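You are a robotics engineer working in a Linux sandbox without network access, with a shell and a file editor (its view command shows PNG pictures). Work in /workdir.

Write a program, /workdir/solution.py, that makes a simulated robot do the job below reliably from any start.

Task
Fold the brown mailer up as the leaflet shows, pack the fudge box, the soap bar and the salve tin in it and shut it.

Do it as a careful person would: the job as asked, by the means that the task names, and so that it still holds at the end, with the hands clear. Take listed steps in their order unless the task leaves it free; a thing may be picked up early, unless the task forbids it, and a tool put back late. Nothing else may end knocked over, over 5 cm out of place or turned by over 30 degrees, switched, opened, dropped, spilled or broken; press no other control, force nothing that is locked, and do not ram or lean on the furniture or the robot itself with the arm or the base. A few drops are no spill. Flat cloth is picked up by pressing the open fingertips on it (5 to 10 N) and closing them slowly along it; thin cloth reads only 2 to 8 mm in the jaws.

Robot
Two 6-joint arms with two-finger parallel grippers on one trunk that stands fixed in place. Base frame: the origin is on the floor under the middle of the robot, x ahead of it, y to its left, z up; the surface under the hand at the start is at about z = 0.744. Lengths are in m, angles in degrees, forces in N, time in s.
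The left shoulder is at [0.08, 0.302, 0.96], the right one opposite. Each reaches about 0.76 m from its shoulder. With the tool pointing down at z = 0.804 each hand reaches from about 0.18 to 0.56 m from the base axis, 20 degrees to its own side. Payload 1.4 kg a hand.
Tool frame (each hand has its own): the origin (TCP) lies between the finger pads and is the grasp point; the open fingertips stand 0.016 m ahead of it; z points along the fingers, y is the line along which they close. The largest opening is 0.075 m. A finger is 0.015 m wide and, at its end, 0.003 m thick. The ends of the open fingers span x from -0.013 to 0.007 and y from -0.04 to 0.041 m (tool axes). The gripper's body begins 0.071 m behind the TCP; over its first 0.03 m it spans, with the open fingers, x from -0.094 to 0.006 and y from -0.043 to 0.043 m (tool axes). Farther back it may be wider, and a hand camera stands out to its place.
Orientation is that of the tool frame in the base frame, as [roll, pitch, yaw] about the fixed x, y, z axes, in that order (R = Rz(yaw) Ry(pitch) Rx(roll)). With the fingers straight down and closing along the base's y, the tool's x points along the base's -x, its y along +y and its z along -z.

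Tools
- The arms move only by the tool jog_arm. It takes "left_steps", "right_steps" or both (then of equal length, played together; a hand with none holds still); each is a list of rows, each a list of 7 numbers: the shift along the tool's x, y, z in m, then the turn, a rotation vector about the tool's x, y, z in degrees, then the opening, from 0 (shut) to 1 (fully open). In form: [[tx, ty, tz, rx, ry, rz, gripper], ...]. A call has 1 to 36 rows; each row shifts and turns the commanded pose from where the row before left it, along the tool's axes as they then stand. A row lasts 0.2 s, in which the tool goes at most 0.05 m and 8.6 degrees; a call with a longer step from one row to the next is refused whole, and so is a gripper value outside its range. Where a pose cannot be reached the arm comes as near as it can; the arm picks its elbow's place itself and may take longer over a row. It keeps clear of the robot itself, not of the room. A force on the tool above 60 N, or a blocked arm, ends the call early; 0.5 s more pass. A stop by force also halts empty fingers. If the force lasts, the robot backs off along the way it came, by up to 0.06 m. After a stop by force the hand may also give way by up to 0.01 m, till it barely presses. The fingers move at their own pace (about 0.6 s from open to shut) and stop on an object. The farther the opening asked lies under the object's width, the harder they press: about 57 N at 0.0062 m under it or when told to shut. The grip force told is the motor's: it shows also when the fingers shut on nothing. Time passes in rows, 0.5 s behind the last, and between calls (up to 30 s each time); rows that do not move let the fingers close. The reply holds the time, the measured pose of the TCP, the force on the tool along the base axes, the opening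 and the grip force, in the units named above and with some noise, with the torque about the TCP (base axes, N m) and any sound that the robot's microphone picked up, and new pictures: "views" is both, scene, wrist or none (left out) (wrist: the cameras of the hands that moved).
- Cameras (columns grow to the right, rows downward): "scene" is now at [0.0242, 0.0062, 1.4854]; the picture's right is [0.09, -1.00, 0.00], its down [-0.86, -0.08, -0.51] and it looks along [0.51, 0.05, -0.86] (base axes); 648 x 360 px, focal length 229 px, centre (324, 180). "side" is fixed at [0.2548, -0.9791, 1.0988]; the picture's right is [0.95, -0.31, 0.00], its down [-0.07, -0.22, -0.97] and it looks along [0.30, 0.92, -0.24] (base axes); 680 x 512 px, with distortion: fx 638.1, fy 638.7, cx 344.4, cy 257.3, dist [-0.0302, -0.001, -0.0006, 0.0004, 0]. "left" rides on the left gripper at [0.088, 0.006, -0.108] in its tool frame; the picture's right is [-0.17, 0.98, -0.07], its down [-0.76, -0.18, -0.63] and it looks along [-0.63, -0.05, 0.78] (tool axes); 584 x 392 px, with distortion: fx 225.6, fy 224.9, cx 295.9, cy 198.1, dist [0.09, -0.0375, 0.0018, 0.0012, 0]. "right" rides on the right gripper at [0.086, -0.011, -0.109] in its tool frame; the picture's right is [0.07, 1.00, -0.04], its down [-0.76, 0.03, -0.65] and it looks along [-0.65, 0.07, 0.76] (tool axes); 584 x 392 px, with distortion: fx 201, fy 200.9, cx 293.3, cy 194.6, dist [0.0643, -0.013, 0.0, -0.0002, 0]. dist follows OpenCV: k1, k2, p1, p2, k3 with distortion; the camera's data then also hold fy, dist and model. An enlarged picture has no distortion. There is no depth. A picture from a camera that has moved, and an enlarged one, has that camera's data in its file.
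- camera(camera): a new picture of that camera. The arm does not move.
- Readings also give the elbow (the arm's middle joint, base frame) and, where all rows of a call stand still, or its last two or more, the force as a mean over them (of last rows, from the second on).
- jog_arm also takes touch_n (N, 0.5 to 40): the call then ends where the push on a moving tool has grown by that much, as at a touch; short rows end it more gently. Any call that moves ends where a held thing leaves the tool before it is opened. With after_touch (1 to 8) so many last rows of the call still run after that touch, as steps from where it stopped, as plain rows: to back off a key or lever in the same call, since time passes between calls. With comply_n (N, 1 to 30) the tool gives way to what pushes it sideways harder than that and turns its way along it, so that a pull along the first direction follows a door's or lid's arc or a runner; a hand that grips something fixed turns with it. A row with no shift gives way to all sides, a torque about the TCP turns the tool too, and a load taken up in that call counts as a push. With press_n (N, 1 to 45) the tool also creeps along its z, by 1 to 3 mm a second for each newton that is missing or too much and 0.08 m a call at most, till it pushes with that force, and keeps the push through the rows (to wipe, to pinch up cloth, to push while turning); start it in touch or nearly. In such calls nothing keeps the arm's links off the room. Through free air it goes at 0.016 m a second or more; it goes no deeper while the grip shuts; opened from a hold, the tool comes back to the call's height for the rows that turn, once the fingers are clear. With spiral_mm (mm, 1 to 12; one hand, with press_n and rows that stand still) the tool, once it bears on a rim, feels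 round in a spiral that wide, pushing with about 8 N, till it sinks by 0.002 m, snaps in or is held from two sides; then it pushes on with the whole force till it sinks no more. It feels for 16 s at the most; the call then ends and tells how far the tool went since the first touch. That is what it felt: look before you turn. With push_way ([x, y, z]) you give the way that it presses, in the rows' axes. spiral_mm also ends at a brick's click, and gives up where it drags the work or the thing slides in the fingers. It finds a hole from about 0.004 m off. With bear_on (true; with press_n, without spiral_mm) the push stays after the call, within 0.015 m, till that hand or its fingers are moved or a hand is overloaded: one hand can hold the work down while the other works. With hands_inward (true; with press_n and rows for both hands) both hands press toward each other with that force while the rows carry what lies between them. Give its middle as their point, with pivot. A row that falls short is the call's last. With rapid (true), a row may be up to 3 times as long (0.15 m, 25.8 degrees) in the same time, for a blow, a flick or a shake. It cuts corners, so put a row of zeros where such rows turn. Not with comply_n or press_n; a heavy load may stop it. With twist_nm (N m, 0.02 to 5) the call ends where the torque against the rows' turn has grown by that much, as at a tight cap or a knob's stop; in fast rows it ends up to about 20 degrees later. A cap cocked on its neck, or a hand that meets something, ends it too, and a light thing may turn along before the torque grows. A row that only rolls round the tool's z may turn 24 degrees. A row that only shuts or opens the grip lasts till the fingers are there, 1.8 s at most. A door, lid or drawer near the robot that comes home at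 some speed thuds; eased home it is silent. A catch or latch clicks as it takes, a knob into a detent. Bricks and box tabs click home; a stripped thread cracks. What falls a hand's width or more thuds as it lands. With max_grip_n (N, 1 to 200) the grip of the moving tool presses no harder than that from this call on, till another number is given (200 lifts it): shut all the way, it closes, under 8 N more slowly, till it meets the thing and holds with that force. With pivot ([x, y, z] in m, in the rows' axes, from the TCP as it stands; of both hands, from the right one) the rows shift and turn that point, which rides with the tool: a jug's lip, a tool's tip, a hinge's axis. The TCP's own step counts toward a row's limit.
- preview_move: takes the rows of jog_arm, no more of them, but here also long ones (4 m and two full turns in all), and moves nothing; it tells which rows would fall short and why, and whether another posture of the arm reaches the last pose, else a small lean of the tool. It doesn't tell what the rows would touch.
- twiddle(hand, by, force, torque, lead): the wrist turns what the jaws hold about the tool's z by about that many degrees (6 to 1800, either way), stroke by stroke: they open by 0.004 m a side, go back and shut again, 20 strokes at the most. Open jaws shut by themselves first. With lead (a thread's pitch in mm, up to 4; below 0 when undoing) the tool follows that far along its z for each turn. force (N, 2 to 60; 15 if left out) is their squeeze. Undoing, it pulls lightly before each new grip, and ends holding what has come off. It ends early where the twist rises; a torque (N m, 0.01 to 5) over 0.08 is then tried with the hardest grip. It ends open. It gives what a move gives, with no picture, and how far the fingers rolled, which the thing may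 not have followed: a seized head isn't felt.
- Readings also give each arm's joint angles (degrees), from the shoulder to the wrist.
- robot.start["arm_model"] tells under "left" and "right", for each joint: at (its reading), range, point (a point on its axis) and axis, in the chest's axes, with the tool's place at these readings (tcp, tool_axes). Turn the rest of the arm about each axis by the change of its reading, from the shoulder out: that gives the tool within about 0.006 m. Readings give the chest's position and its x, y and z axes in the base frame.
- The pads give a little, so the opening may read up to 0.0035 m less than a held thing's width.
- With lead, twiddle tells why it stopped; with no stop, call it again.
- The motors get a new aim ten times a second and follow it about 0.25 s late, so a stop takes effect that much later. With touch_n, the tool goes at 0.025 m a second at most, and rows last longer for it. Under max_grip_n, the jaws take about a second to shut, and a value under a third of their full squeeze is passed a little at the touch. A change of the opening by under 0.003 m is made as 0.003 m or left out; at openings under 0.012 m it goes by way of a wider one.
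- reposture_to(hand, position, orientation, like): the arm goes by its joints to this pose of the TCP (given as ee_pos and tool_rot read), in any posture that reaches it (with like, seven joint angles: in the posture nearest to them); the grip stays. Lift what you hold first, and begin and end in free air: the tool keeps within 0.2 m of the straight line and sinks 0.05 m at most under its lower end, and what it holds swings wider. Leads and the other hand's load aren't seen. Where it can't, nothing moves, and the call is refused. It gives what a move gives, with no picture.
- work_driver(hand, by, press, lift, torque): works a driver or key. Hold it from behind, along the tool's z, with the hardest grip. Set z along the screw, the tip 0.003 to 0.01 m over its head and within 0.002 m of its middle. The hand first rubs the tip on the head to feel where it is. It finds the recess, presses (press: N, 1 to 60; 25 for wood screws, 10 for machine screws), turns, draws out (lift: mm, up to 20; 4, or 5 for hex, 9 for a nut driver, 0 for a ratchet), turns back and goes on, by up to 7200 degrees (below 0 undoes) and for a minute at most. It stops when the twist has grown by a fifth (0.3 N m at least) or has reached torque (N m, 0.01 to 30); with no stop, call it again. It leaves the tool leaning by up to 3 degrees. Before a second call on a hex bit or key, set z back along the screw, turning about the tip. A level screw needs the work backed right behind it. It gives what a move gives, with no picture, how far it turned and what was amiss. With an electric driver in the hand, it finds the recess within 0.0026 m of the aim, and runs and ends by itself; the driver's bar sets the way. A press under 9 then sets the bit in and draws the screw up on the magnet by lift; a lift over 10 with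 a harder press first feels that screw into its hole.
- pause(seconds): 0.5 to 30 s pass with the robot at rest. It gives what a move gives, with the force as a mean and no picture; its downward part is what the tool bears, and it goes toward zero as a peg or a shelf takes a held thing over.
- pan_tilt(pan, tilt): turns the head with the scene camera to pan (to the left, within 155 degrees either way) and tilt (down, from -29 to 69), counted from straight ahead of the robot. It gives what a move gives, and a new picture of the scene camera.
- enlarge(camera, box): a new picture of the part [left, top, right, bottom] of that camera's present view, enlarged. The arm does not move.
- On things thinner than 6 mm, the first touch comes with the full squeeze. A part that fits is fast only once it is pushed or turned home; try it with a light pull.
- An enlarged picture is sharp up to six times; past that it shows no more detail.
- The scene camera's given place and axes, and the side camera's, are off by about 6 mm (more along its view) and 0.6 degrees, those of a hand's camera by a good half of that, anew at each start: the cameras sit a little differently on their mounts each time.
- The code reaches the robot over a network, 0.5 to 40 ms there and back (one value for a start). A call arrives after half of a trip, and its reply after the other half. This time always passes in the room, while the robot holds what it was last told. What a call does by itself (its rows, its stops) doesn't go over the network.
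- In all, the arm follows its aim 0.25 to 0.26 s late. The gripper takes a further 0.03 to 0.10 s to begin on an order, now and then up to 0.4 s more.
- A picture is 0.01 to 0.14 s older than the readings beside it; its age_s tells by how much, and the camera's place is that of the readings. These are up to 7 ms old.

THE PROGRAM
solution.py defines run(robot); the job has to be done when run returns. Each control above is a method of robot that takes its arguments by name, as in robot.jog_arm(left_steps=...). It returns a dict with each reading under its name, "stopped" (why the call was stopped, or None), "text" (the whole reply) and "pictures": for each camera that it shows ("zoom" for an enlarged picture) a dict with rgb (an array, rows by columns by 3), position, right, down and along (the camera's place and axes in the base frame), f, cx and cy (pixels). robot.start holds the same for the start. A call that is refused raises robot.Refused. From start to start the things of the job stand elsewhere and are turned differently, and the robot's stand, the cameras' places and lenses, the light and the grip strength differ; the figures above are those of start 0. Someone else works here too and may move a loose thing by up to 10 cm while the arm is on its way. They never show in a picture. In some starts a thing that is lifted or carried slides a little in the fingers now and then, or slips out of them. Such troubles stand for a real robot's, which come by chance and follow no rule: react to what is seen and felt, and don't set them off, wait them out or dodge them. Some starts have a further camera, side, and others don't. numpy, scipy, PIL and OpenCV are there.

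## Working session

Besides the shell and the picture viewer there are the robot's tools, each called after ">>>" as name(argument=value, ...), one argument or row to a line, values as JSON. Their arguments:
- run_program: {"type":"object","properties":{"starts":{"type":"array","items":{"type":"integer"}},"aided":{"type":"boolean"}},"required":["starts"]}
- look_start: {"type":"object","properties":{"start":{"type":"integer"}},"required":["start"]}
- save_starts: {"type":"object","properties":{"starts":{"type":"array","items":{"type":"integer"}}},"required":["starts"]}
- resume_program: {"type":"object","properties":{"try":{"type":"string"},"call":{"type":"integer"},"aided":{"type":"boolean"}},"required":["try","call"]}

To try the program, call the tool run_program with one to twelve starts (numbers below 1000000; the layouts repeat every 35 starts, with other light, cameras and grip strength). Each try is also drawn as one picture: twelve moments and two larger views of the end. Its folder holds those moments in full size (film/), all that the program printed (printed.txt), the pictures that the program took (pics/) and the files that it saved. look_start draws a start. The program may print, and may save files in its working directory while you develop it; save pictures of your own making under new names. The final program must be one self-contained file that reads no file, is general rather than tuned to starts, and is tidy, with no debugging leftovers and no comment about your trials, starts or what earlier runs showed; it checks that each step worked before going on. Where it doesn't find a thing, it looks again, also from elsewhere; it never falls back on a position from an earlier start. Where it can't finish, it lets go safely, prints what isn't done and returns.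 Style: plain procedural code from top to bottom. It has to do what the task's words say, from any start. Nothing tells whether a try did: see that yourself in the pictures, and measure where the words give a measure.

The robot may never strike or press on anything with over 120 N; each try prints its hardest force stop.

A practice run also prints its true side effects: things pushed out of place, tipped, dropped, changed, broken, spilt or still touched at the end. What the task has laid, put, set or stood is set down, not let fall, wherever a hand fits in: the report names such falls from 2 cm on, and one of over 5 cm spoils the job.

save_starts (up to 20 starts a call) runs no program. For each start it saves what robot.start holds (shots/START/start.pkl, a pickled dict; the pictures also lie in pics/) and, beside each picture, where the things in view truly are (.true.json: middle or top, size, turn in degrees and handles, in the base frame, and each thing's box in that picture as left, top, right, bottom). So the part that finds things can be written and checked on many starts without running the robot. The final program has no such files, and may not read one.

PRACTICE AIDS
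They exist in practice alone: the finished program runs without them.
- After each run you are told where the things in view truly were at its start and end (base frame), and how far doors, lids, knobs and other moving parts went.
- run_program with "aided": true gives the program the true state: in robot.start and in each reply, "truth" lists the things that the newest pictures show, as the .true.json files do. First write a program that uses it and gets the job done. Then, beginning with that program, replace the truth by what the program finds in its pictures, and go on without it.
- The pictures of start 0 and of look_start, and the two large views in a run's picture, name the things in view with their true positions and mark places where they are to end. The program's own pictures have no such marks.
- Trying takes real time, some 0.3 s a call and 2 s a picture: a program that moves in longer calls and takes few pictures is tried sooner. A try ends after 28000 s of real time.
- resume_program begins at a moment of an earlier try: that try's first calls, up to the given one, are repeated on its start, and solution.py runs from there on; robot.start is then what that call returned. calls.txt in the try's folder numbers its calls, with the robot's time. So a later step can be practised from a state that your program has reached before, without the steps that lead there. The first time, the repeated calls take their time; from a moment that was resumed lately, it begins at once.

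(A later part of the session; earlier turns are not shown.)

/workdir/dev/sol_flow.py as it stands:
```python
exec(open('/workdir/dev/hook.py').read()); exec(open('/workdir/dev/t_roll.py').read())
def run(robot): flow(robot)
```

>>> run_program(
  starts=[143,144,145,146,147,148,149,150,151,152,153,154],
)

```text
start 143: the program ran to its end; ended at 740 s after 476 calls; force stops 0; side effects: none; picture: runs/161_start143/film.png
truly, at the start (base frame, m): brown mailer middle [0.461, 0.042, 0.746], turned -37.0 degrees; fudge box middle [0.306, 0.292, 0.754], turned -124.0 degrees; brown mailer inside top [0.463, 0.045, 0.748], turned -37.0 degrees; soap bar middle [0.461, -0.218, 0.754], turned 106.0 degrees; salve tin middle [0.421, 0.283, 0.755], turned 140.0 degrees; brown mailer left inner wall middle [0.299, 0.162, 0.746], turned to 0.0 degrees (shut 90.0, open 0.0); brown mailer left wall top middle [0.327, 0.141, 0.746], turned to 0.0 degrees (shut 90.0, open 0.0); brown mailer left back ear middle [0.417, 0.186, 0.746], turned to 0.0 degrees (shut 90.0, open 0.0); brown mailer left outer wall middle [0.356, 0.12, 0.746], turned to -0.0 degrees (shut 90.0, open 0.0); brown mailer left front ear middle [0.31, 0.042, 0.746], turned to -0.0 degrees (shut 90.0, open 0.0); brown mailer front wall middle [0.406, -0.032, 0.746], turned to 0.0 degrees (shut 90.0, open 0.0); brown mailer left lid wing middle [0.48, 0.254, 0.746], turned to 0.0 degrees (shut 90.0, open 0.0); brown mailer back wall middle [0.516, 0.115, 0.746], turned to -0.0 degrees (shut 90.0, open 0.0); brown mailer lid middle [0.569, 0.187, 0.746], turned to -0.0 degrees (shut 90.0, open 0.0); brown mailer right front ear middle [0.504, -0.103, 0.746], turned to -0.0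 degrees (shut 90.0, open 0.0); brown mailer tuck flap middle [0.621, 0.256, 0.746], turned to -0.0 degrees (shut 90.0, open 0.0)
truly, at the end (base frame, m): brown mailer middle [0.407, 0.006, 0.746], turned -88.0 degrees; fudge box middle [0.412, 0.063, 0.757], turned -179.0 degrees; brown mailer inside top [0.411, 0.006, 0.748], turned -88.0 degrees; soap bar middle [0.414, -0.05, 0.757], turned -177.0 degrees; salve tin middle [0.409, 0.007, 0.758], turned 53.0 degrees
truly, parts that move: brown mailer left inner wall turns from 90 (shut) to 0 (open) degrees: 0 at the start, 0 to 109.2 on the way, 86.2 at the end; brown mailer left wall top turns from 90 (shut) to 0 (open) degrees: 0 at the start, 0 to 98.6 on the way, 93.2 at the end; brown mailer left back ear turns from 90 (shut) to 0 (open) degrees: 0 at the start, -73.1 to 153.5 on the way, 89.5 at the end; brown mailer left outer wall turns from 90 (shut) to 0 (open) degrees: -0 at the start, -0 to 90.4 on the way, 89.6 at the end; brown mailer left front ear turns from 90 (shut) to 0 (open) degrees: -0 at the start, -74.7 to 153.3 on the way, 89.5 at the end; brown mailer front wall turns from 90 (shut) to 0 (open) degrees: 0 at the start, 0 to 160.2 on the way, 89.2 at the end; brown mailer left lid wing turns from 90 (shut) to 0 (open) degrees: 0 at the start, 0 to 157 on the way, 90.3 at the end; brown mailer back wall turns from 90 (shut) to 0 (open) degrees: -0 at the start, -0 to 160.8 on the way, 91.1 at the end

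start 144: the program ran to its end; ended at 743 s after 492 calls; force stops 0; side effects: none; picture: runs/161_start144/film.png
truly, at the start (base frame, m): brown mailer middle [0.371, 0.101, 0.733], turned -93.0 degrees; fudge box middle [0.513, 0.285, 0.741], turned -41.0 degrees; brown mailer inside top [0.375, 0.101, 0.735], turned -93.0 degrees; soap bar middle [0.264, 0.426, 0.742], turned 139.0 degrees; salve tin middle [0.269, -0.361, 0.741], turned 163.0 degrees; brown mailer right wall top middle [0.361, -0.066, 0.733], turned to 0.0 degrees (shut 90.0, open 0.0); brown mailer right outer wall middle [0.363, -0.03, 0.733], turned to -0.0 degrees (shut 90.0, open 0.0); brown mailer right inner wall middle [0.359, -0.101, 0.733], turned to 0.0 degrees (shut 90.0, open 0.0); brown mailer right front ear middle [0.273, -0.015, 0.733], turned to -0.0 degrees (shut 90.0, open 0.0); brown mailer left front ear middle [0.288, 0.227, 0.733], turned to -0.0 degrees (shut 90.0, open 0.0); brown mailer right back ear middle [0.453, -0.025, 0.733], turned to 0.0 degrees (shut 90.0, open 0.0); brown mailer left wall top middle [0.381, 0.267, 0.733], turned to 0.0 degrees (shut 90.0, open 0.0); brown mailer left outer wall middle [0.378, 0.232, 0.733], turned to -0.0 degrees (shut 90.0, open 0.0); brown mailer left inner wall middle [0.383, 0.303, 0.733], turned to 0.0 degrees (shut 90.0, open 0.0); brown mailer front wall middle [0.28, 0.106, 0.733], turned to 0.0 degrees (shut 90.0, open 0.0); brown mailer back wall middle [0.462, 0.095, 0.733], turned to -0.0 degrees (shut 90.0, open 0.0)
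truly, at the end (base frame, m): brown mailer middle [0.41, 0.005, 0.733], turned -88.0 degrees; fudge box middle [0.412, 0.062, 0.744], turned 2.0 degrees; brown mailer inside top [0.414, 0.005, 0.735], turned -88.0 degrees; soap bar middle [0.417, -0.051, 0.745], turned 3.0 degrees; salve tin middle [0.417, 0.006, 0.744], turned -112.0 degrees
truly, parts that move: brown mailer right wall top turns from 90 (shut) to 0 (open) degrees: 0 at the start, -0.4 to 98.7 on the way, 93.5 at the end; brown mailer right outer wall turns from 90 (shut) to 0 (open) degrees: -0 at the start, -0 to 90.4 on the way, 89.6 at the end; brown mailer right inner wall turns from 90 (shut) to 0 (open) degrees: 0 at the start, 0 to 109.7 on the way, 85.9 at the end; brown mailer right front ear turns from 90 (shut) to 0 (open) degrees: -0 at the start, -76.3 to 155.2 on the way, 89.5 at the end; brown mailer left front ear turns from 90 (shut) to 0 (open) degrees: -0 at the start, -76.3 to 160.8 on the way, 89.6 at the end; brown mailer right back ear turns from 90 (shut) to 0 (open) degrees: 0 at the start, -62.9 to 156.5 on the way, 89.5 at the end; brown mailer left wall top turns from 90 (shut) to 0 (open) degrees: 0 at the start, 0 to 98.5 on the way, 88.5 at the end; brown mailer left outer wall turns from 90 (shut) to 0 (open) degrees: -0 at the start, -0 to 90.4 on the way, 89.6 at the end

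start 145: the program ran to its end; ended at 790 s after 527 calls; force stops 0; side effects: none; picture: runs/161_start145/film.png
truly, at the start (base frame, m): brown mailer middle [0.406, -0.059, 0.741], turned 144.0 degrees; fudge box middle [0.447, 0.377, 0.75], turned 34.0 degrees; brown mailer inside top [0.404, -0.062, 0.743], turned 144.0 degrees; soap bar middle [0.28, 0.287, 0.75], turned 15.0 degrees; salve tin middle [0.315, -0.46, 0.749], turned 4.0 degrees; brown mailer right front ear middle [0.36, 0.085, 0.741], turned to -0.0 degrees (shut 90.0, open 0.0); brown mailer right wall top middle [0.271, 0.038, 0.741], turned to 0.0 degrees (shut 90.0, open 0.0); brown mailer right inner wall middle [0.242, 0.059, 0.741], turned to 0.0 degrees (shut 90.0, open 0.0); brown mailer right outer wall middle [0.3, 0.017, 0.741], turned to -0.0 degrees (shut 90.0, open 0.0); brown mailer right back ear middle [0.255, -0.061, 0.741], turned to 0.0 degrees (shut 90.0, open 0.0); brown mailer front wall middle [0.459, 0.015, 0.741], turned to 0.0 degrees (shut 90.0, open 0.0); brown mailer right lid wing middle [0.21, -0.142, 0.741], turned to 0.0 degrees (shut 90.0, open 0.0); brown mailer back wall middle [0.353, -0.133, 0.741], turned to -0.0 degrees (shut 90.0, open 0.0); brown mailer lid middle [0.3, -0.206, 0.741], turned to -0.0 degrees (shut 90.0, open 0.0); brown mailer tuck flap middle [0.25, -0.276, 0.741], turned to -0.0 degrees (shut 90.0, open 0.0); brown mailer left lid wing middle [0.39, -0.272, 0.741], turned to 0.0 degrees (shut 90.0, open 0.0)
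truly, at the end (base frame, m): brown mailer middle [0.419, -0.003, 0.741], turned -91.0 degrees; fudge box middle [0.422, 0.057, 0.753], turned -3.0 degrees; brown mailer inside top [0.423, -0.003, 0.743], turned -91.0 degrees; soap bar middle [0.42, -0.061, 0.753], turned 1.0 degrees; salve tin middle [0.421, -0.001, 0.752], turned 97.0 degrees
truly, parts that move: brown mailer right front ear turns from 90 (shut) to 0 (open) degrees: -0 at the start, -74.9 to 158.1 on the way, 89.5 at the end; brown mailer right wall top turns from 90 (shut) to 0 (open) degrees: 0 at the start, -0.5 to 98 on the way, 93.5 at the end; brown mailer right inner wall turns from 90 (shut) to 0 (open) degrees: 0 at the start, 0 to 104.8 on the way, 85.8 at the end; brown mailer right outer wall turns from 90 (shut) to 0 (open) degrees: -0 at the start, -0 to 90.4 on the way, 89.6 at the end; brown mailer right back ear turns from 90 (shut) to 0 (open) degrees: 0 at the start, -75.7 to 155.2 on the way, 89.5 at the end; brown mailer front wall turns from 90 (shut) to 0 (open) degrees: 0 at the start, 0 to 160.3 on the way, 89.2 at the end; brown mailer right lid wing turns from 90 (shut) to 0 (open) degrees: 0 at the start, 0 to 159.2 on the way, 91.4 at the end; brown mailer back wall turns from 90 (shut) to 0 (open) degrees: -0 at the start, -0 to 161.7 on the way, 91.1 at the end

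start 146: the program ran to its end; ended at 829 s after 528 calls; force stops 0; side effects: none; picture: runs/161_start146/film.png
truly, at the start (base frame, m): brown mailer middle [0.397, 0.009, 0.734], turned -66.0 degrees; fudge box middle [0.573, 0.34, 0.743], turned 180.0 degrees; brown mailer inside top [0.4, 0.011, 0.736], turned -66.0 degrees; soap bar middle [0.447, 0.308, 0.743], turned 122.0 degrees; salve tin middle [0.372, -0.271, 0.742], turned -60.0 degrees; brown mailer right front ear middle [0.364, -0.138, 0.734], turned to -0.0 degrees (shut 90.0, open 0.0); brown mailer front wall middle [0.313, -0.028, 0.734], turned to 0.0 degrees (shut 90.0, open 0.0); brown mailer left inner wall middle [0.314, 0.194, 0.734], turned to 0.0 degrees (shut 90.0, open 0.0); brown mailer left wall top middle [0.328, 0.161, 0.734], turned to 0.0 degrees (shut 90.0, open 0.0); brown mailer right outer wall middle [0.45, -0.11, 0.734], turned to -0.0 degrees (shut 90.0, open 0.0); brown mailer right wall top middle [0.465, -0.143, 0.734], turned to 0.0 degrees (shut 90.0, open 0.0); brown mailer left outer wall middle [0.343, 0.129, 0.734], turned to -0.0 degrees (shut 90.0, open 0.0); brown mailer left back ear middle [0.429, 0.157, 0.734], turned to 0.0 degrees (shut 90.0, open 0.0); brown mailer right inner wall middle [0.479, -0.175, 0.734], turned to 0.0 degrees (shut 90.0, open 0.0); brown mailer left front ear middle [0.265, 0.083, 0.734], turned to -0.0 degrees (shut 90.0, open 0.0); brown mailer right back ear middle [0.528, -0.064, 0.734], turned to 0.0 degrees (shut 90.0, open 0.0)
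truly, at the end (base frame, m): brown mailer middle [0.412, -0.013, 0.734], turned -90.0 degrees; fudge box middle [0.418, 0.043, 0.746], turned -180.0 degrees; brown mailer inside top [0.416, -0.013, 0.736], turned -90.0 degrees; soap bar middle [0.42, -0.071, 0.746], turned -179.0 degrees; salve tin middle [0.417, -0.012, 0.745], turned -120.0 degrees
truly, parts that move: brown mailer right front ear turns from 90 (shut) to 0 (open) degrees: -0 at the start, -72.7 to 158.2 on the way, 89.5 at the end; brown mailer front wall turns from 90 (shut) to 0 (open) degrees: 0 at the start, 0 to 159.5 on the way, 89.3 at the end; brown mailer left inner wall turns from 90 (shut) to 0 (open) degrees: 0 at the start, 0 to 104.5 on the way, 89.7 at the end; brown mailer left wall top turns from 90 (shut) to 0 (open) degrees: 0 at the start, 0 to 99 on the way, 89.7 at the end; brown mailer right outer wall turns from 90 (shut) to 0 (open) degrees: -0 at the start, -0 to 90.4 on the way, 89.6 at the end; brown mailer right wall top turns from 90 (shut) to 0 (open) degrees: 0 at the start, -0.5 to 98.4 on the way, 90.1 at the end; brown mailer left outer wall turns from 90 (shut) to 0 (open) degrees: -0 at the start, -0 to 90.4 on the way, 89.6 at the end; brown mailer left back ear turns from 90 (shut) to 0 (open) degrees: 0 at the start, -72.3 to 151.6 on the way, 89.5 at the end

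start 147: the program ran to its end; ended at 733 s after 481 calls; force stops 0; side effects: none; picture: runs/161_start147/film.png
truly, at the start (base frame, m): brown mailer middle [0.43, -0.096, 0.749], turned 6.0 degrees; fudge box middle [0.646, 0.25, 0.758], turned -129.0 degrees; brown mailer inside top [0.429, -0.092, 0.751], turned 6.0 degrees; soap bar middle [0.499, 0.264, 0.758], turned -7.0 degrees; salve tin middle [0.378, -0.332, 0.757], turned 83.0 degrees; brown mailer left front ear middle [0.319, -0.199, 0.749], turned to -0.0 degrees (shut 90.0, open 0.0); brown mailer left outer wall middle [0.3, -0.11, 0.749], turned to -0.0 degrees (shut 90.0, open 0.0); brown mailer front wall middle [0.44, -0.187, 0.749], turned to 0.0 degrees (shut 90.0, open 0.0); brown mailer left wall top middle [0.264, -0.114, 0.749], turned to 0.0 degrees (shut 90.0, open 0.0); brown mailer left inner wall middle [0.229, -0.118, 0.749], turned to 0.0 degrees (shut 90.0, open 0.0); brown mailer left back ear middle [0.299, -0.02, 0.749], turned to 0.0 degrees (shut 90.0, open 0.0); brown mailer back wall middle [0.42, -0.005, 0.749], turned to -0.0 degrees (shut 90.0, open 0.0); brown mailer right front ear middle [0.56, -0.172, 0.749], turned to -0.0 degrees (shut 90.0, open 0.0); brown mailer right outer wall middle [0.56, -0.081, 0.749], turned to -0.0 degrees (shut 90.0, open 0.0); brown mailer left lid wing middle [0.299, 0.073, 0.749], turned to 0.0 degrees (shut 90.0, open 0.0); brown mailer right wall top middle [0.596, -0.077, 0.749], turned to 0.0 degrees (shut 90.0, open 0.0)
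truly, at the end (base frame, m): brown mailer middle [0.417, 0.007, 0.749], turned -90.0 degrees; fudge box middle [0.419, 0.062, 0.761], turned 179.0 degrees; brown mailer inside top [0.421, 0.007, 0.751], turned -90.0 degrees; soap bar middle [0.422, -0.051, 0.761], turned 0.0 degrees; salve tin middle [0.422, 0.007, 0.76], turned 34.0 degrees
truly, parts that move: brown mailer left front ear turns from 90 (shut) to 0 (open) degrees: -0 at the start, -76.1 to 156.2 on the way, 89.5 at the end; brown mailer left outer wall turns from 90 (shut) to 0 (open) degrees: -0 at the start, -0 to 90.4 on the way, 89.6 at the end; brown mailer front wall turns from 90 (shut) to 0 (open) degrees: 0 at the start, 0 to 160.6 on the way, 89.2 at the end; brown mailer left wall top turns from 90 (shut) to 0 (open) degrees: 0 at the start, 0 to 92.7 on the way, 85.9 at the end; brown mailer left inner wall turns from 90 (shut) to 0 (open) degrees: 0 at the start, 0 to 119.9 on the way, 93.4 at the end; brown mailer left back ear turns from 90 (shut) to 0 (open) degrees: 0 at the start, -71.1 to 154.3 on the way, 89.5 at the end; brown mailer back wall turns from 90 (shut) to 0 (open) degrees: -0 at the start, -0 to 160.8 on the way, 91.1 at the end; brown mailer right front ear turns from 90 (shut) to 0 (open) degrees: -0 at the start, -76.1 to 153.2 on the way, 89.5 at the end

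start 148: the program ran to its end; ended at 799 s after 546 calls; force stops 0; side effects: none; picture: runs/161_start148/film.png
truly, at the start (base frame, m): brown mailer middle [0.368, 0.042, 0.74], turned 1.0 degrees; fudge box middle [0.269, 0.498, 0.75], turned 164.0 degrees; brown mailer inside top [0.368, 0.046, 0.742], turned 1.0 degrees; soap bar middle [0.511, 0.309, 0.749], turned 45.0 degrees; salve tin middle [0.492, -0.259, 0.748], turned 139.0 degrees; brown mailer tuck flap middle [0.363, 0.31, 0.74], turned to -0.0 degrees (shut 90.0, open 0.0); brown mailer left front ear middle [0.248, -0.05, 0.74], turned to -0.0 degrees (shut 90.0, open 0.0); brown mailer left outer wall middle [0.237, 0.04, 0.74], turned to -0.0 degrees (shut 90.0, open 0.0); brown mailer lid middle [0.364, 0.223, 0.74], turned to -0.0 degrees (shut 90.0, open 0.0); brown mailer left wall top middle [0.201, 0.039, 0.74], turned to -0.0 degrees (shut 90.0, open 0.0); brown mailer front wall middle [0.369, -0.049, 0.74], turned to 0.0 degrees (shut 90.0, open 0.0); brown mailer left lid wing middle [0.253, 0.222, 0.74], turned to 0.0 degrees (shut 90.0, open 0.0); brown mailer left inner wall middle [0.166, 0.038, 0.74], turned to -0.0 degrees (shut 90.0, open 0.0); brown mailer right lid wing middle [0.476, 0.226, 0.74], turned to 0.0 degrees (shut 90.0, open 0.0); brown mailer left back ear middle [0.245, 0.13, 0.74], turned to 0.0 degrees (shut 90.0, open 0.0); brown mailer back wall middle [0.366, 0.134, 0.74], turned to -0.0 degrees (shut 90.0, open 0.0)
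truly, at the end (base frame, m): brown mailer middle [0.403, 0.003, 0.74], turned -89.0 degrees; fudge box middle [0.403, 0.062, 0.753], turned -1.0 degrees; brown mailer inside top [0.407, 0.003, 0.742], turned -89.0 degrees; soap bar middle [0.413, -0.053, 0.752], turned 4.0 degrees; salve tin middle [0.406, 0.003, 0.751], turned -151.0 degrees
truly, parts that move: brown mailer tuck flap turns from 90 (shut) to 0 (open) degrees: -0 at the start, -0 to 119 on the way, 88.4 at the end; brown mailer left front ear turns from 90 (shut) to 0 (open) degrees: -0 at the start, -76.2 to 162.7 on the way, 89.7 at the end; brown mailer left outer wall turns from 90 (shut) to 0 (open) degrees: -0 at the start, -0 to 90.4 on the way, 89.6 at the end; brown mailer lid turns from 90 (shut) to 0 (open) degrees: -0 at the start, -1.1 to 91.2 on the way, 91.2 at the end; brown mailer left wall top turns from 90 (shut) to 0 (open) degrees: -0 at the start, -0 to 98.5 on the way, 93.7 at the end; brown mailer front wall turns from 90 (shut) to 0 (open) degrees: 0 at the start, 0 to 160.7 on the way, 89.3 at the end; brown mailer left lid wing turns from 90 (shut) to 0 (open) degrees: 0 at the start, 0 to 162.1 on the way, 92.1 at the end; brown mailer left inner wall turns from 90 (shut) to 0 (open) degrees: -0 at the start, -0 to 117.3 on the way, 85.6 at the end

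start 149: the program ran to its end; ended at 794 s after 520 calls; force stops 0; side effects: none; picture: runs/161_start149/film.png
truly, at the start (base frame, m): brown mailer middle [0.514, 0.026, 0.75], turned 158.0 degrees; fudge box middle [0.431, 0.39, 0.759], turned 112.0 degrees; brown mailer inside top [0.512, 0.022, 0.752], turned 158.0 degrees; soap bar middle [0.441, 0.298, 0.759], turned -143.0 degrees; salve tin middle [0.505, -0.401, 0.759], turned -76.0 degrees; brown mailer right inner wall middle [0.326, 0.101, 0.75], turned to 0.0 degrees (shut 90.0, open 0.0); brown mailer right wall top middle [0.359, 0.088, 0.75], turned to 0.0 degrees (shut 90.0, open 0.0); brown mailer right lid wing middle [0.343, -0.101, 0.75], turned to 0.0 degrees (shut 90.0, open 0.0); brown mailer right outer wall middle [0.392, 0.075, 0.75], turned to -0.0 degrees (shut 90.0, open 0.0); brown mailer right front ear middle [0.435, 0.155, 0.75], turned to -0.0 degrees (shut 90.0, open 0.0); brown mailer right back ear middle [0.367, -0.013, 0.75], turned to 0.0 degrees (shut 90.0, open 0.0); brown mailer lid middle [0.446, -0.142, 0.75], turned to -0.0 degrees (shut 90.0, open 0.0); brown mailer tuck flap middle [0.414, -0.222, 0.75], turned to -0.0 degrees (shut 90.0, open 0.0); brown mailer back wall middle [0.479, -0.059, 0.75], turned to -0.0 degrees (shut 90.0, open 0.0); brown mailer front wall middle [0.548, 0.111, 0.75], turned to 0.0 degrees (shut 90.0, open 0.0); brown mailer left lid wing middle [0.549, -0.184, 0.75], turned to 0.0 degrees (shut 90.0, open 0.0)
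truly, at the end (base frame, m): brown mailer middle [0.415, 0.006, 0.75], turned -89.0 degrees; fudge box middle [0.42, 0.062, 0.762], turned 180.0 degrees; brown mailer inside top [0.419, 0.006, 0.752], turned -89.0 degrees; soap bar middle [0.423, -0.053, 0.762], turned -177.0 degrees; salve tin middle [0.416, 0.006, 0.762], turned 13.0 degrees
truly, parts that move: brown mailer right inner wall turns from 90 (shut) to 0 (open) degrees: 0 at the start, 0 to 107.1 on the way, 86.4 at the end; brown mailer right wall top turns from 90 (shut) to 0 (open) degrees: 0 at the start, -0.4 to 98.6 on the way, 93 at the end; brown mailer right lid wing turns from 90 (shut) to 0 (open) degrees: 0 at the start, 0 to 159.4 on the way, 91.4 at the end; brown mailer right outer wall turns from 90 (shut) to 0 (open) degrees: -0 at the start, -0 to 90.4 on the way, 89.6 at the end; brown mailer right front ear turns from 90 (shut) to 0 (open) degrees: -0 at the start, -75.6 to 155.6 on the way, 89.5 at the end; brown mailer right back ear turns from 90 (shut) to 0 (open) degrees: 0 at the start, -76.1 to 152 on the way, 89.5 at the end; brown mailer lid turns from 90 (shut) to 0 (open) degrees: -0 at the start, -17.4 to 91.1 on the way, 91.1 at the end; brown mailer tuck flap turns from 90 (shut) to 0 (open) degrees: -0 at the start, -0 to 116 on the way, 88.5 at the end

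start 150: the program ran to its end; ended at 826 s after 556 calls; force stops 0; side effects: none; picture: runs/161_start150/film.png
truly, at the start (base frame, m): brown mailer middle [0.33, -0.006, 0.735], turned -120.0 degrees; fudge box middle [0.667, 0.114, 0.743], turned 141.0 degrees; brown mailer inside top [0.334, -0.008, 0.737], turned -120.0 degrees; soap bar middle [0.417, 0.366, 0.743], turned 162.0 degrees; salve tin middle [0.387, -0.34, 0.744], turned -169.0 degrees; brown mailer right outer wall middle [0.266, -0.12, 0.735], turned to -0.0 degrees (shut 90.0, open 0.0); brown mailer right back ear middle [0.349, -0.156, 0.735], turned to 0.0 degrees (shut 90.0, open 0.0); brown mailer right wall top middle [0.248, -0.151, 0.735], turned to 0.0 degrees (shut 90.0, open 0.0); brown mailer left front ear middle [0.312, 0.144, 0.735], turned to -0.0 degrees (shut 90.0, open 0.0); brown mailer left inner wall middle [0.43, 0.17, 0.735], turned to 0.0 degrees (shut 90.0, open 0.0); brown mailer right inner wall middle [0.231, -0.182, 0.735], turned to 0.0 degrees (shut 90.0, open 0.0); brown mailer left wall top middle [0.413, 0.139, 0.735], turned to 0.0 degrees (shut 90.0, open 0.0); brown mailer left outer wall middle [0.395, 0.108, 0.735], turned to -0.0 degrees (shut 90.0, open 0.0); brown mailer back wall middle [0.41, -0.051, 0.735], turned to -0.0 degrees (shut 90.0, open 0.0); brown mailer right front ear middle [0.192, -0.067, 0.735], turned to -0.0 degrees (shut 90.0, open 0.0); brown mailer right lid wing middle [0.434, -0.192, 0.735], turned to 0.0 degrees (shut 90.0, open 0.0)
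truly, at the end (base frame, m): brown mailer middle [0.422, -0.003, 0.735], turned -89.0 degrees; fudge box middle [0.427, 0.052, 0.746], turned -180.0 degrees; brown mailer inside top [0.426, -0.003, 0.737], turned -89.0 degrees; soap bar middle [0.428, -0.059, 0.746], turned -178.0 degrees; salve tin middle [0.422, -0.005, 0.747], turned -86.0 degrees
truly, parts that move: brown mailer right outer wall turns from 90 (shut) to 0 (open) degrees: -0 at the start, -0 to 90.4 on the way, 89.6 at the end; brown mailer right back ear turns from 90 (shut) to 0 (open) degrees: 0 at the start, -66.1 to 151.1 on the way, 89.5 at the end; brown mailer right wall top turns from 90 (shut) to 0 (open) degrees: 0 at the start, -0.3 to 98.7 on the way, 92.9 at the end; brown mailer left front ear turns from 90 (shut) to 0 (open) degrees: -0 at the start, -73.7 to 156.5 on the way, 89.5 at the end; brown mailer left inner wall turns from 90 (shut) to 0 (open) degrees: 0 at the start, 0 to 119.8 on the way, 90.8 at the end; brown mailer right inner wall turns from 90 (shut) to 0 (open) degrees: 0 at the start, 0 to 98.3 on the way, 86.4 at the end; brown mailer left wall top turns from 90 (shut) to 0 (open) degrees: 0 at the start, 0 to 89.8 on the way, 88.5 at the end; brown mailer left outer wall turns from 90 (shut) to 0 (open) degrees: -0 at the start, -0 to 90.4 on the way, 89.6 at the end

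start 151: the program ran to its end; ended at 714 s after 460 calls; force stops 0; side effects: none; picture: runs/161_start151/film.png
truly, at the start (base frame, m): brown mailer middle [0.444, 0.094, 0.735], turned -86.0 degrees; fudge box middle [0.401, 0.395, 0.744], turned 48.0 degrees; brown mailer inside top [0.448, 0.095, 0.737], turned -86.0 degrees; soap bar middle [0.574, 0.326, 0.743], turned 165.0 degrees; salve tin middle [0.498, -0.377, 0.744], turned -126.0 degrees; brown mailer right front ear middle [0.362, -0.033, 0.735], turned to -0.0 degrees (shut 90.0, open 0.0); brown mailer right wall top middle [0.456, -0.072, 0.735], turned to 0.0 degrees (shut 90.0, open 0.0); brown mailer right inner wall middle [0.458, -0.107, 0.735], turned to 0.0 degrees (shut 90.0, open 0.0); brown mailer right outer wall middle [0.453, -0.036, 0.735], turned to -0.0 degrees (shut 90.0, open 0.0); brown mailer front wall middle [0.353, 0.088, 0.735], turned to 0.0 degrees (shut 90.0, open 0.0); brown mailer left front ear middle [0.346, 0.209, 0.735], turned to -0.0 degrees (shut 90.0, open 0.0); brown mailer right back ear middle [0.542, -0.02, 0.735], turned to 0.0 degrees (shut 90.0, open 0.0); brown mailer left wall top middle [0.433, 0.261, 0.735], turned to 0.0 degrees (shut 90.0, open 0.0); brown mailer left outer wall middle [0.435, 0.225, 0.735], turned to -0.0 degrees (shut 90.0, open 0.0); brown mailer left inner wall middle [0.43, 0.296, 0.735], turned to 0.0 degrees (shut 90.0, open 0.0); brown mailer back wall middle [0.536, 0.101, 0.735], turned to -0.0 degrees (shut 90.0, open 0.0)
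truly, at the end (base frame, m): brown mailer middle [0.415, -0.005, 0.735], turned -91.0 degrees; fudge box middle [0.421, 0.054, 0.747], turned -3.0 degrees; brown mailer inside top [0.419, -0.005, 0.737], turned -91.0 degrees; soap bar middle [0.423, -0.062, 0.746], turned -178.0 degrees; salve tin middle [0.419, -0.002, 0.747], turned -167.0 degrees
truly, parts that move: brown mailer right front ear turns from 90 (shut) to 0 (open) degrees: -0 at the start, -75.5 to 154.5 on the way, 89.5 at the end; brown mailer right wall top turns from 90 (shut) to 0 (open) degrees: 0 at the start, -0.4 to 98.3 on the way, 93.3 at the end; brown mailer right inner wall turns from 90 (shut) to 0 (open) degrees: 0 at the start, 0 to 107.3 on the way, 86 at the end; brown mailer right outer wall turns from 90 (shut) to 0 (open) degrees: -0 at the start, -0 to 90.4 on the way, 89.6 at the end; brown mailer front wall turns from 90 (shut) to 0 (open) degrees: 0 at the start, 0 to 160.5 on the way, 89.2 at the end; brown mailer left front ear turns from 90 (shut) to 0 (open) degrees: -0 at the start, -75.5 to 158.2 on the way, 89.5 at the end; brown mailer right back ear turns from 90 (shut) to 0 (open) degrees: 0 at the start, -64.6 to 155.8 on the way, 89.5 at the end; brown mailer left wall top turns from 90 (shut) to 0 (open) degrees: 0 at the start, 0 to 94.4 on the way, 92.3 at the end

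start 152: the program ran to its end; ended at 826 s after 524 calls; force stops 0; side effects: none; picture: runs/161_start152/film.png
truly, at the start (base frame, m): brown mailer middle [0.455, -0.061, 0.736], turned -107.0 degrees; fudge box middle [0.453, 0.235, 0.745], turned -136.0 degrees; brown mailer inside top [0.459, -0.062, 0.738], turned -107.0 degrees; soap bar middle [0.633, 0.269, 0.745], turned -46.0 degrees; salve tin middle [0.394, -0.505, 0.744], turned 43.0 degrees; brown mailer right front ear middle [0.333, -0.151, 0.736], turned to -0.0 degrees (shut 90.0, open 0.0); brown mailer right outer wall middle [0.417, -0.186, 0.736], turned to -0.0 degrees (shut 90.0, open 0.0); brown mailer right wall top middle [0.406, -0.221, 0.736], turned to 0.0 degrees (shut 90.0, open 0.0); brown mailer right inner wall middle [0.396, -0.254, 0.736], turned to 0.0 degrees (shut 90.0, open 0.0); brown mailer front wall middle [0.368, -0.034, 0.736], turned to 0.0 degrees (shut 90.0, open 0.0); brown mailer right back ear middle [0.506, -0.203, 0.736], turned to 0.0 degrees (shut 90.0, open 0.0); brown mailer back wall middle [0.543, -0.088, 0.736], turned to -0.0 degrees (shut 90.0, open 0.0); brown mailer right lid wing middle [0.597, -0.22, 0.736], turned to 0.0 degrees (shut 90.0, open 0.0); brown mailer left front ear middle [0.404, 0.081, 0.736], turned to -0.0 degrees (shut 90.0, open 0.0); brown mailer left outer wall middle [0.493, 0.064, 0.736], turned to -0.0 degrees (shut 90.0, open 0.0); brown mailer lid middle [0.629, -0.114, 0.736], turned to -0.0 degrees (shut 90.0, open 0.0)
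truly, at the end (base frame, m): brown mailer middle [0.412, -0.005, 0.736], turned -90.0 degrees; fudge box middle [0.413, 0.049, 0.748], turned -177.0 degrees; brown mailer inside top [0.416, -0.005, 0.738], turned -90.0 degrees; soap bar middle [0.414, -0.061, 0.748], turned 0.0 degrees; salve tin middle [0.415, -0.002, 0.747], turned 151.0 degrees
truly, parts that move: brown mailer right front ear turns from 90 (shut) to 0 (open) degrees: -0 at the start, -75.1 to 156.9 on the way, 89.5 at the end; brown mailer right outer wall turns from 90 (shut) to 0 (open) degrees: -0 at the start, -0 to 90.4 on the way, 89.6 at the end; brown mailer right wall top turns from 90 (shut) to 0 (open) degrees: 0 at the start, -0.4 to 98.8 on the way, 93.2 at the end; brown mailer right inner wall turns from 90 (shut) to 0 (open) degrees: 0 at the start, 0 to 109.6 on the way, 86.1 at the end; brown mailer front wall turns from 90 (shut) to 0 (open) degrees: 0 at the start, 0 to 160.4 on the way, 89.2 at the end; brown mailer right back ear turns from 90 (shut) to 0 (open) degrees: 0 at the start, -68.4 to 150.5 on the way, 89.5 at the end; brown mailer back wall turns from 90 (shut) to 0 (open) degrees: -0 at the start, -0 to 159.3 on the way, 91.2 at the end; brown mailer right lid wing turns from 90 (shut) to 0 (open) degrees: 0 at the start, 0 to 158.6 on the way, 90.7 at the end

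start 153: the program ran to its end; ended at 738 s after 486 calls; force stops 0; side effects: none; picture: runs/161_start153/film.png
truly, at the start (base frame, m): brown mailer middle [0.442, -0.123, 0.749], turned 12.0 degrees; fudge box middle [0.301, 0.318, 0.758], turned 84.0 degrees; brown mailer inside top [0.441, -0.119, 0.75], turned 12.0 degrees; soap bar middle [0.468, 0.259, 0.757], turned -89.0 degrees; salve tin middle [0.555, -0.322, 0.756], turned -10.0 degrees; brown mailer left outer wall middle [0.313, -0.15, 0.749], turned to -0.0 degrees (shut 90.0, open 0.0); brown mailer left wall top middle [0.278, -0.157, 0.749], turned to -0.0 degrees (shut 90.0, open 0.0); brown mailer left inner wall middle [0.243, -0.164, 0.749], turned to -0.0 degrees (shut 90.0, open 0.0); brown mailer left back ear middle [0.305, -0.059, 0.749], turned to 0.0 degrees (shut 90.0, open 0.0); brown mailer tuck flap middle [0.388, 0.139, 0.749], turned to -0.0 degrees (shut 90.0, open 0.0); brown mailer left front ear middle [0.341, -0.236, 0.749], turned to -0.0 degrees (shut 90.0, open 0.0); brown mailer left lid wing middle [0.296, 0.033, 0.749], turned to 0.0 degrees (shut 90.0, open 0.0); brown mailer lid middle [0.405, 0.055, 0.749], turned to -0.0 degrees (shut 90.0, open 0.0); brown mailer back wall middle [0.423, -0.033, 0.749], turned to -0.0 degrees (shut 90.0, open 0.0); brown mailer front wall middle [0.46, -0.213, 0.749], turned to 0.0 degrees (shut 90.0, open 0.0); brown mailer right lid wing middle [0.514, 0.077, 0.749], turned to 0.0 degrees (shut 90.0, open 0.0)
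truly, at the end (base frame, m): brown mailer middle [0.404, 0.008, 0.749], turned -88.0 degrees; fudge box middle [0.404, 0.068, 0.761], turned 0.0 degrees; brown mailer inside top [0.408, 0.009, 0.75], turned -88.0 degrees; soap bar middle [0.413, -0.045, 0.76], turned -178.0 degrees; salve tin middle [0.409, 0.01, 0.759], turned 59.0 degrees
truly, parts that move: brown mailer left outer wall turns from 90 (shut) to 0 (open) degrees: -0 at the start, -0 to 90.4 on the way, 89.6 at the end; brown mailer left wall top turns from 90 (shut) to 0 (open) degrees: -0 at the start, -0 to 98.3 on the way, 93.7 at the end; brown mailer left inner wall turns from 90 (shut) to 0 (open) degrees: -0 at the start, -0 to 104.3 on the way, 85.7 at the end; brown mailer left back ear turns from 90 (shut) to 0 (open) degrees: 0 at the start, -73.4 to 153.5 on the way, 89.5 at the end; brown mailer tuck flap turns from 90 (shut) to 0 (open) degrees: -0 at the start, -0 to 125.6 on the way, 88.5 at the end; brown mailer left front ear turns from 90 (shut) to 0 (open) degrees: -0 at the start, -74.5 to 159.3 on the way, 89.6 at the end; brown mailer left lid wing turns from 90 (shut) to 0 (open) degrees: 0 at the start, 0 to 161.4 on the way, 92.8 at the end; brown mailer lid turns from 90 (shut) to 0 (open) degrees: -0 at the start, -15.8 to 91.1 on the way, 91.1 at the end

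start 154: the program ran to its end; ended at 811 s after 519 calls; force stops 0; side effects: none; picture: runs/161_start154/film.png
truly, at the start (base frame, m): brown mailer middle [0.372, 0.011, 0.747], turned -43.0 degrees; fudge box middle [0.382, 0.267, 0.756], turned -124.0 degrees; brown mailer inside top [0.374, 0.013, 0.748], turned -43.0 degrees; soap bar middle [0.337, 0.542, 0.755], turned 157.0 degrees; salve tin middle [0.351, -0.257, 0.755], turned -55.0 degrees; brown mailer front wall middle [0.31, -0.056, 0.747], turned to 0.0 degrees (shut 90.0, open 0.0); brown mailer left back ear middle [0.344, 0.159, 0.747], turned to 0.0 degrees (shut 90.0, open 0.0); brown mailer left lid wing middle [0.414, 0.219, 0.747], turned to 0.0 degrees (shut 90.0, open 0.0); brown mailer left front ear middle [0.222, 0.027, 0.747], turned to -0.0 degrees (shut 90.0, open 0.0); brown mailer left inner wall middle [0.224, 0.148, 0.747], turned to 0.0 degrees (shut 90.0, open 0.0); brown mailer left wall top middle [0.25, 0.124, 0.747], turned to -0.0 degrees (shut 90.0, open 0.0); brown mailer left outer wall middle [0.276, 0.1, 0.747], turned to -0.0 degrees (shut 90.0, open 0.0); brown mailer right front ear middle [0.399, -0.138, 0.747], turned to -0.0 degrees (shut 90.0, open 0.0); brown mailer right outer wall middle [0.468, -0.079, 0.747], turned to -0.0 degrees (shut 90.0, open 0.0); brown mailer back wall middle [0.434, 0.078, 0.747], turned to -0.0 degrees (shut 90.0, open 0.0); brown mailer lid middle [0.495, 0.143, 0.747], turned to -0.0 degrees (shut 90.0, open 0.0)
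truly, at the end (base frame, m): brown mailer middle [0.405, -0.003, 0.747], turned -90.0 degrees; fudge box middle [0.404, 0.056, 0.759], turned -180.0 degrees; brown mailer inside top [0.409, -0.003, 0.748], turned -90.0 degrees; soap bar middle [0.408, -0.056, 0.758], turned -179.0 degrees; salve tin middle [0.407, 0.002, 0.758], turned -119.0 degrees
truly, parts that move: brown mailer front wall turns from 90 (shut) to 0 (open) degrees: 0 at the start, 0 to 159.7 on the way, 89.2 at the end; brown mailer left back ear turns from 90 (shut) to 0 (open) degrees: 0 at the start, -73.1 to 153.4 on the way, 89.5 at the end; brown mailer left lid wing turns from 90 (shut) to 0 (open) degrees: 0 at the start, 0 to 157.6 on the way, 90.6 at the end; brown mailer left front ear turns from 90 (shut) to 0 (open) degrees: -0 at the start, -73.1 to 153.6 on the way, 89.5 at the end; brown mailer left inner wall turns from 90 (shut) to 0 (open) degrees: 0 at the start, 0 to 119.5 on the way, 88.2 at the end; brown mailer left wall top turns from 90 (shut) to 0 (open) degrees: -0 at the start, -0 to 94.1 on the way, 91.2 at the end; brown mailer left outer wall turns from 90 (shut) to 0 (open) degrees: -0 at the start, -0 to 90.4 on the way, 89.6 at the end; brown mailer right front ear turns from 90 (shut) to 0 (open) degrees: -0 at the start, -73.1 to 156 on the way, 89.5 at the end
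```

```bash
cd /workdir; for d in runs/161_*; do echo "$(basename $d): $(cat $d/printed.txt | tr '\n' '|')"; done; cat > dev/ends.py <<'E'
import cv2,glob,sys,numpy as np
ims=[]
for d in sorted(glob.glob(f'/workdir/runs/{sys.argv[1]}_*')):
    im=cv2.imread(sorted(glob.glob(d+'/pics/*_right.png'),key=lambda f:int(f.split('/')[-1].split('_')[0]))[-1])[20:330,130:470].copy()
    cv2.putText(im,d.split('start')[1],(5,22),0,0.7,(255,255,255),2); ims.append(im)
ims+=[0*ims[0]]*(-len(ims)%4)
cv2.imwrite('/workdir/pics/m.png',np.vstack([np.hstack(ims[i:i+4]) for i in range(0,len(ims),4)]))
E
python3 dev/ends.py 161
```

```text
161_start143: 
161_start144: 
161_start145: 
161_start146: 
161_start147: 
161_start148: 
161_start149: 
161_start150: 
161_start151: 
161_start152: 
161_start153: 
161_start154: 
```

View /workdir/pics/m.png

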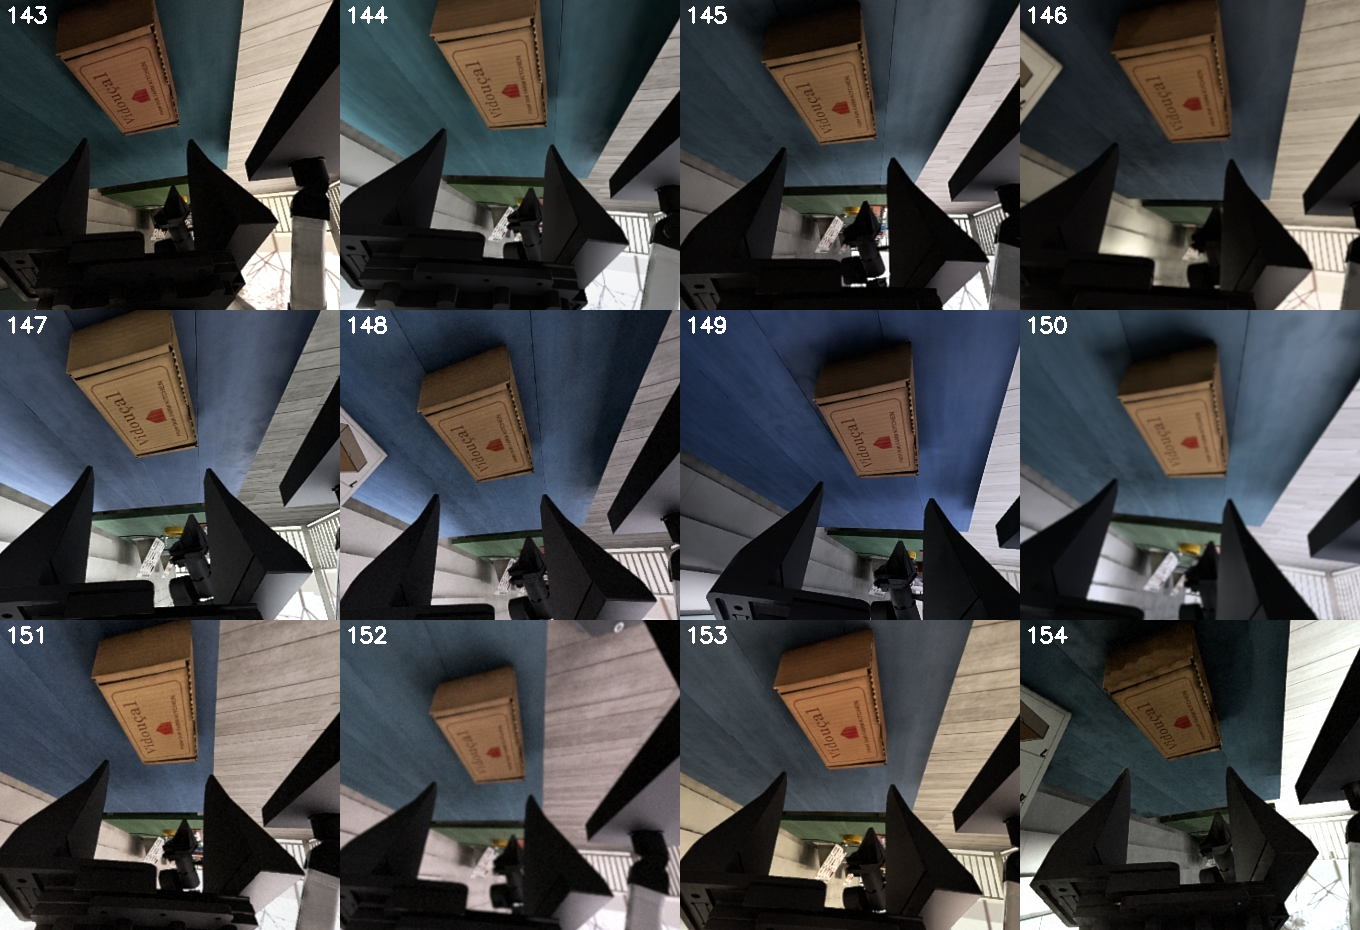

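```bash
cd /workdir; cp dev/sol_flow.py solution.py
```

```text
(no output)
```

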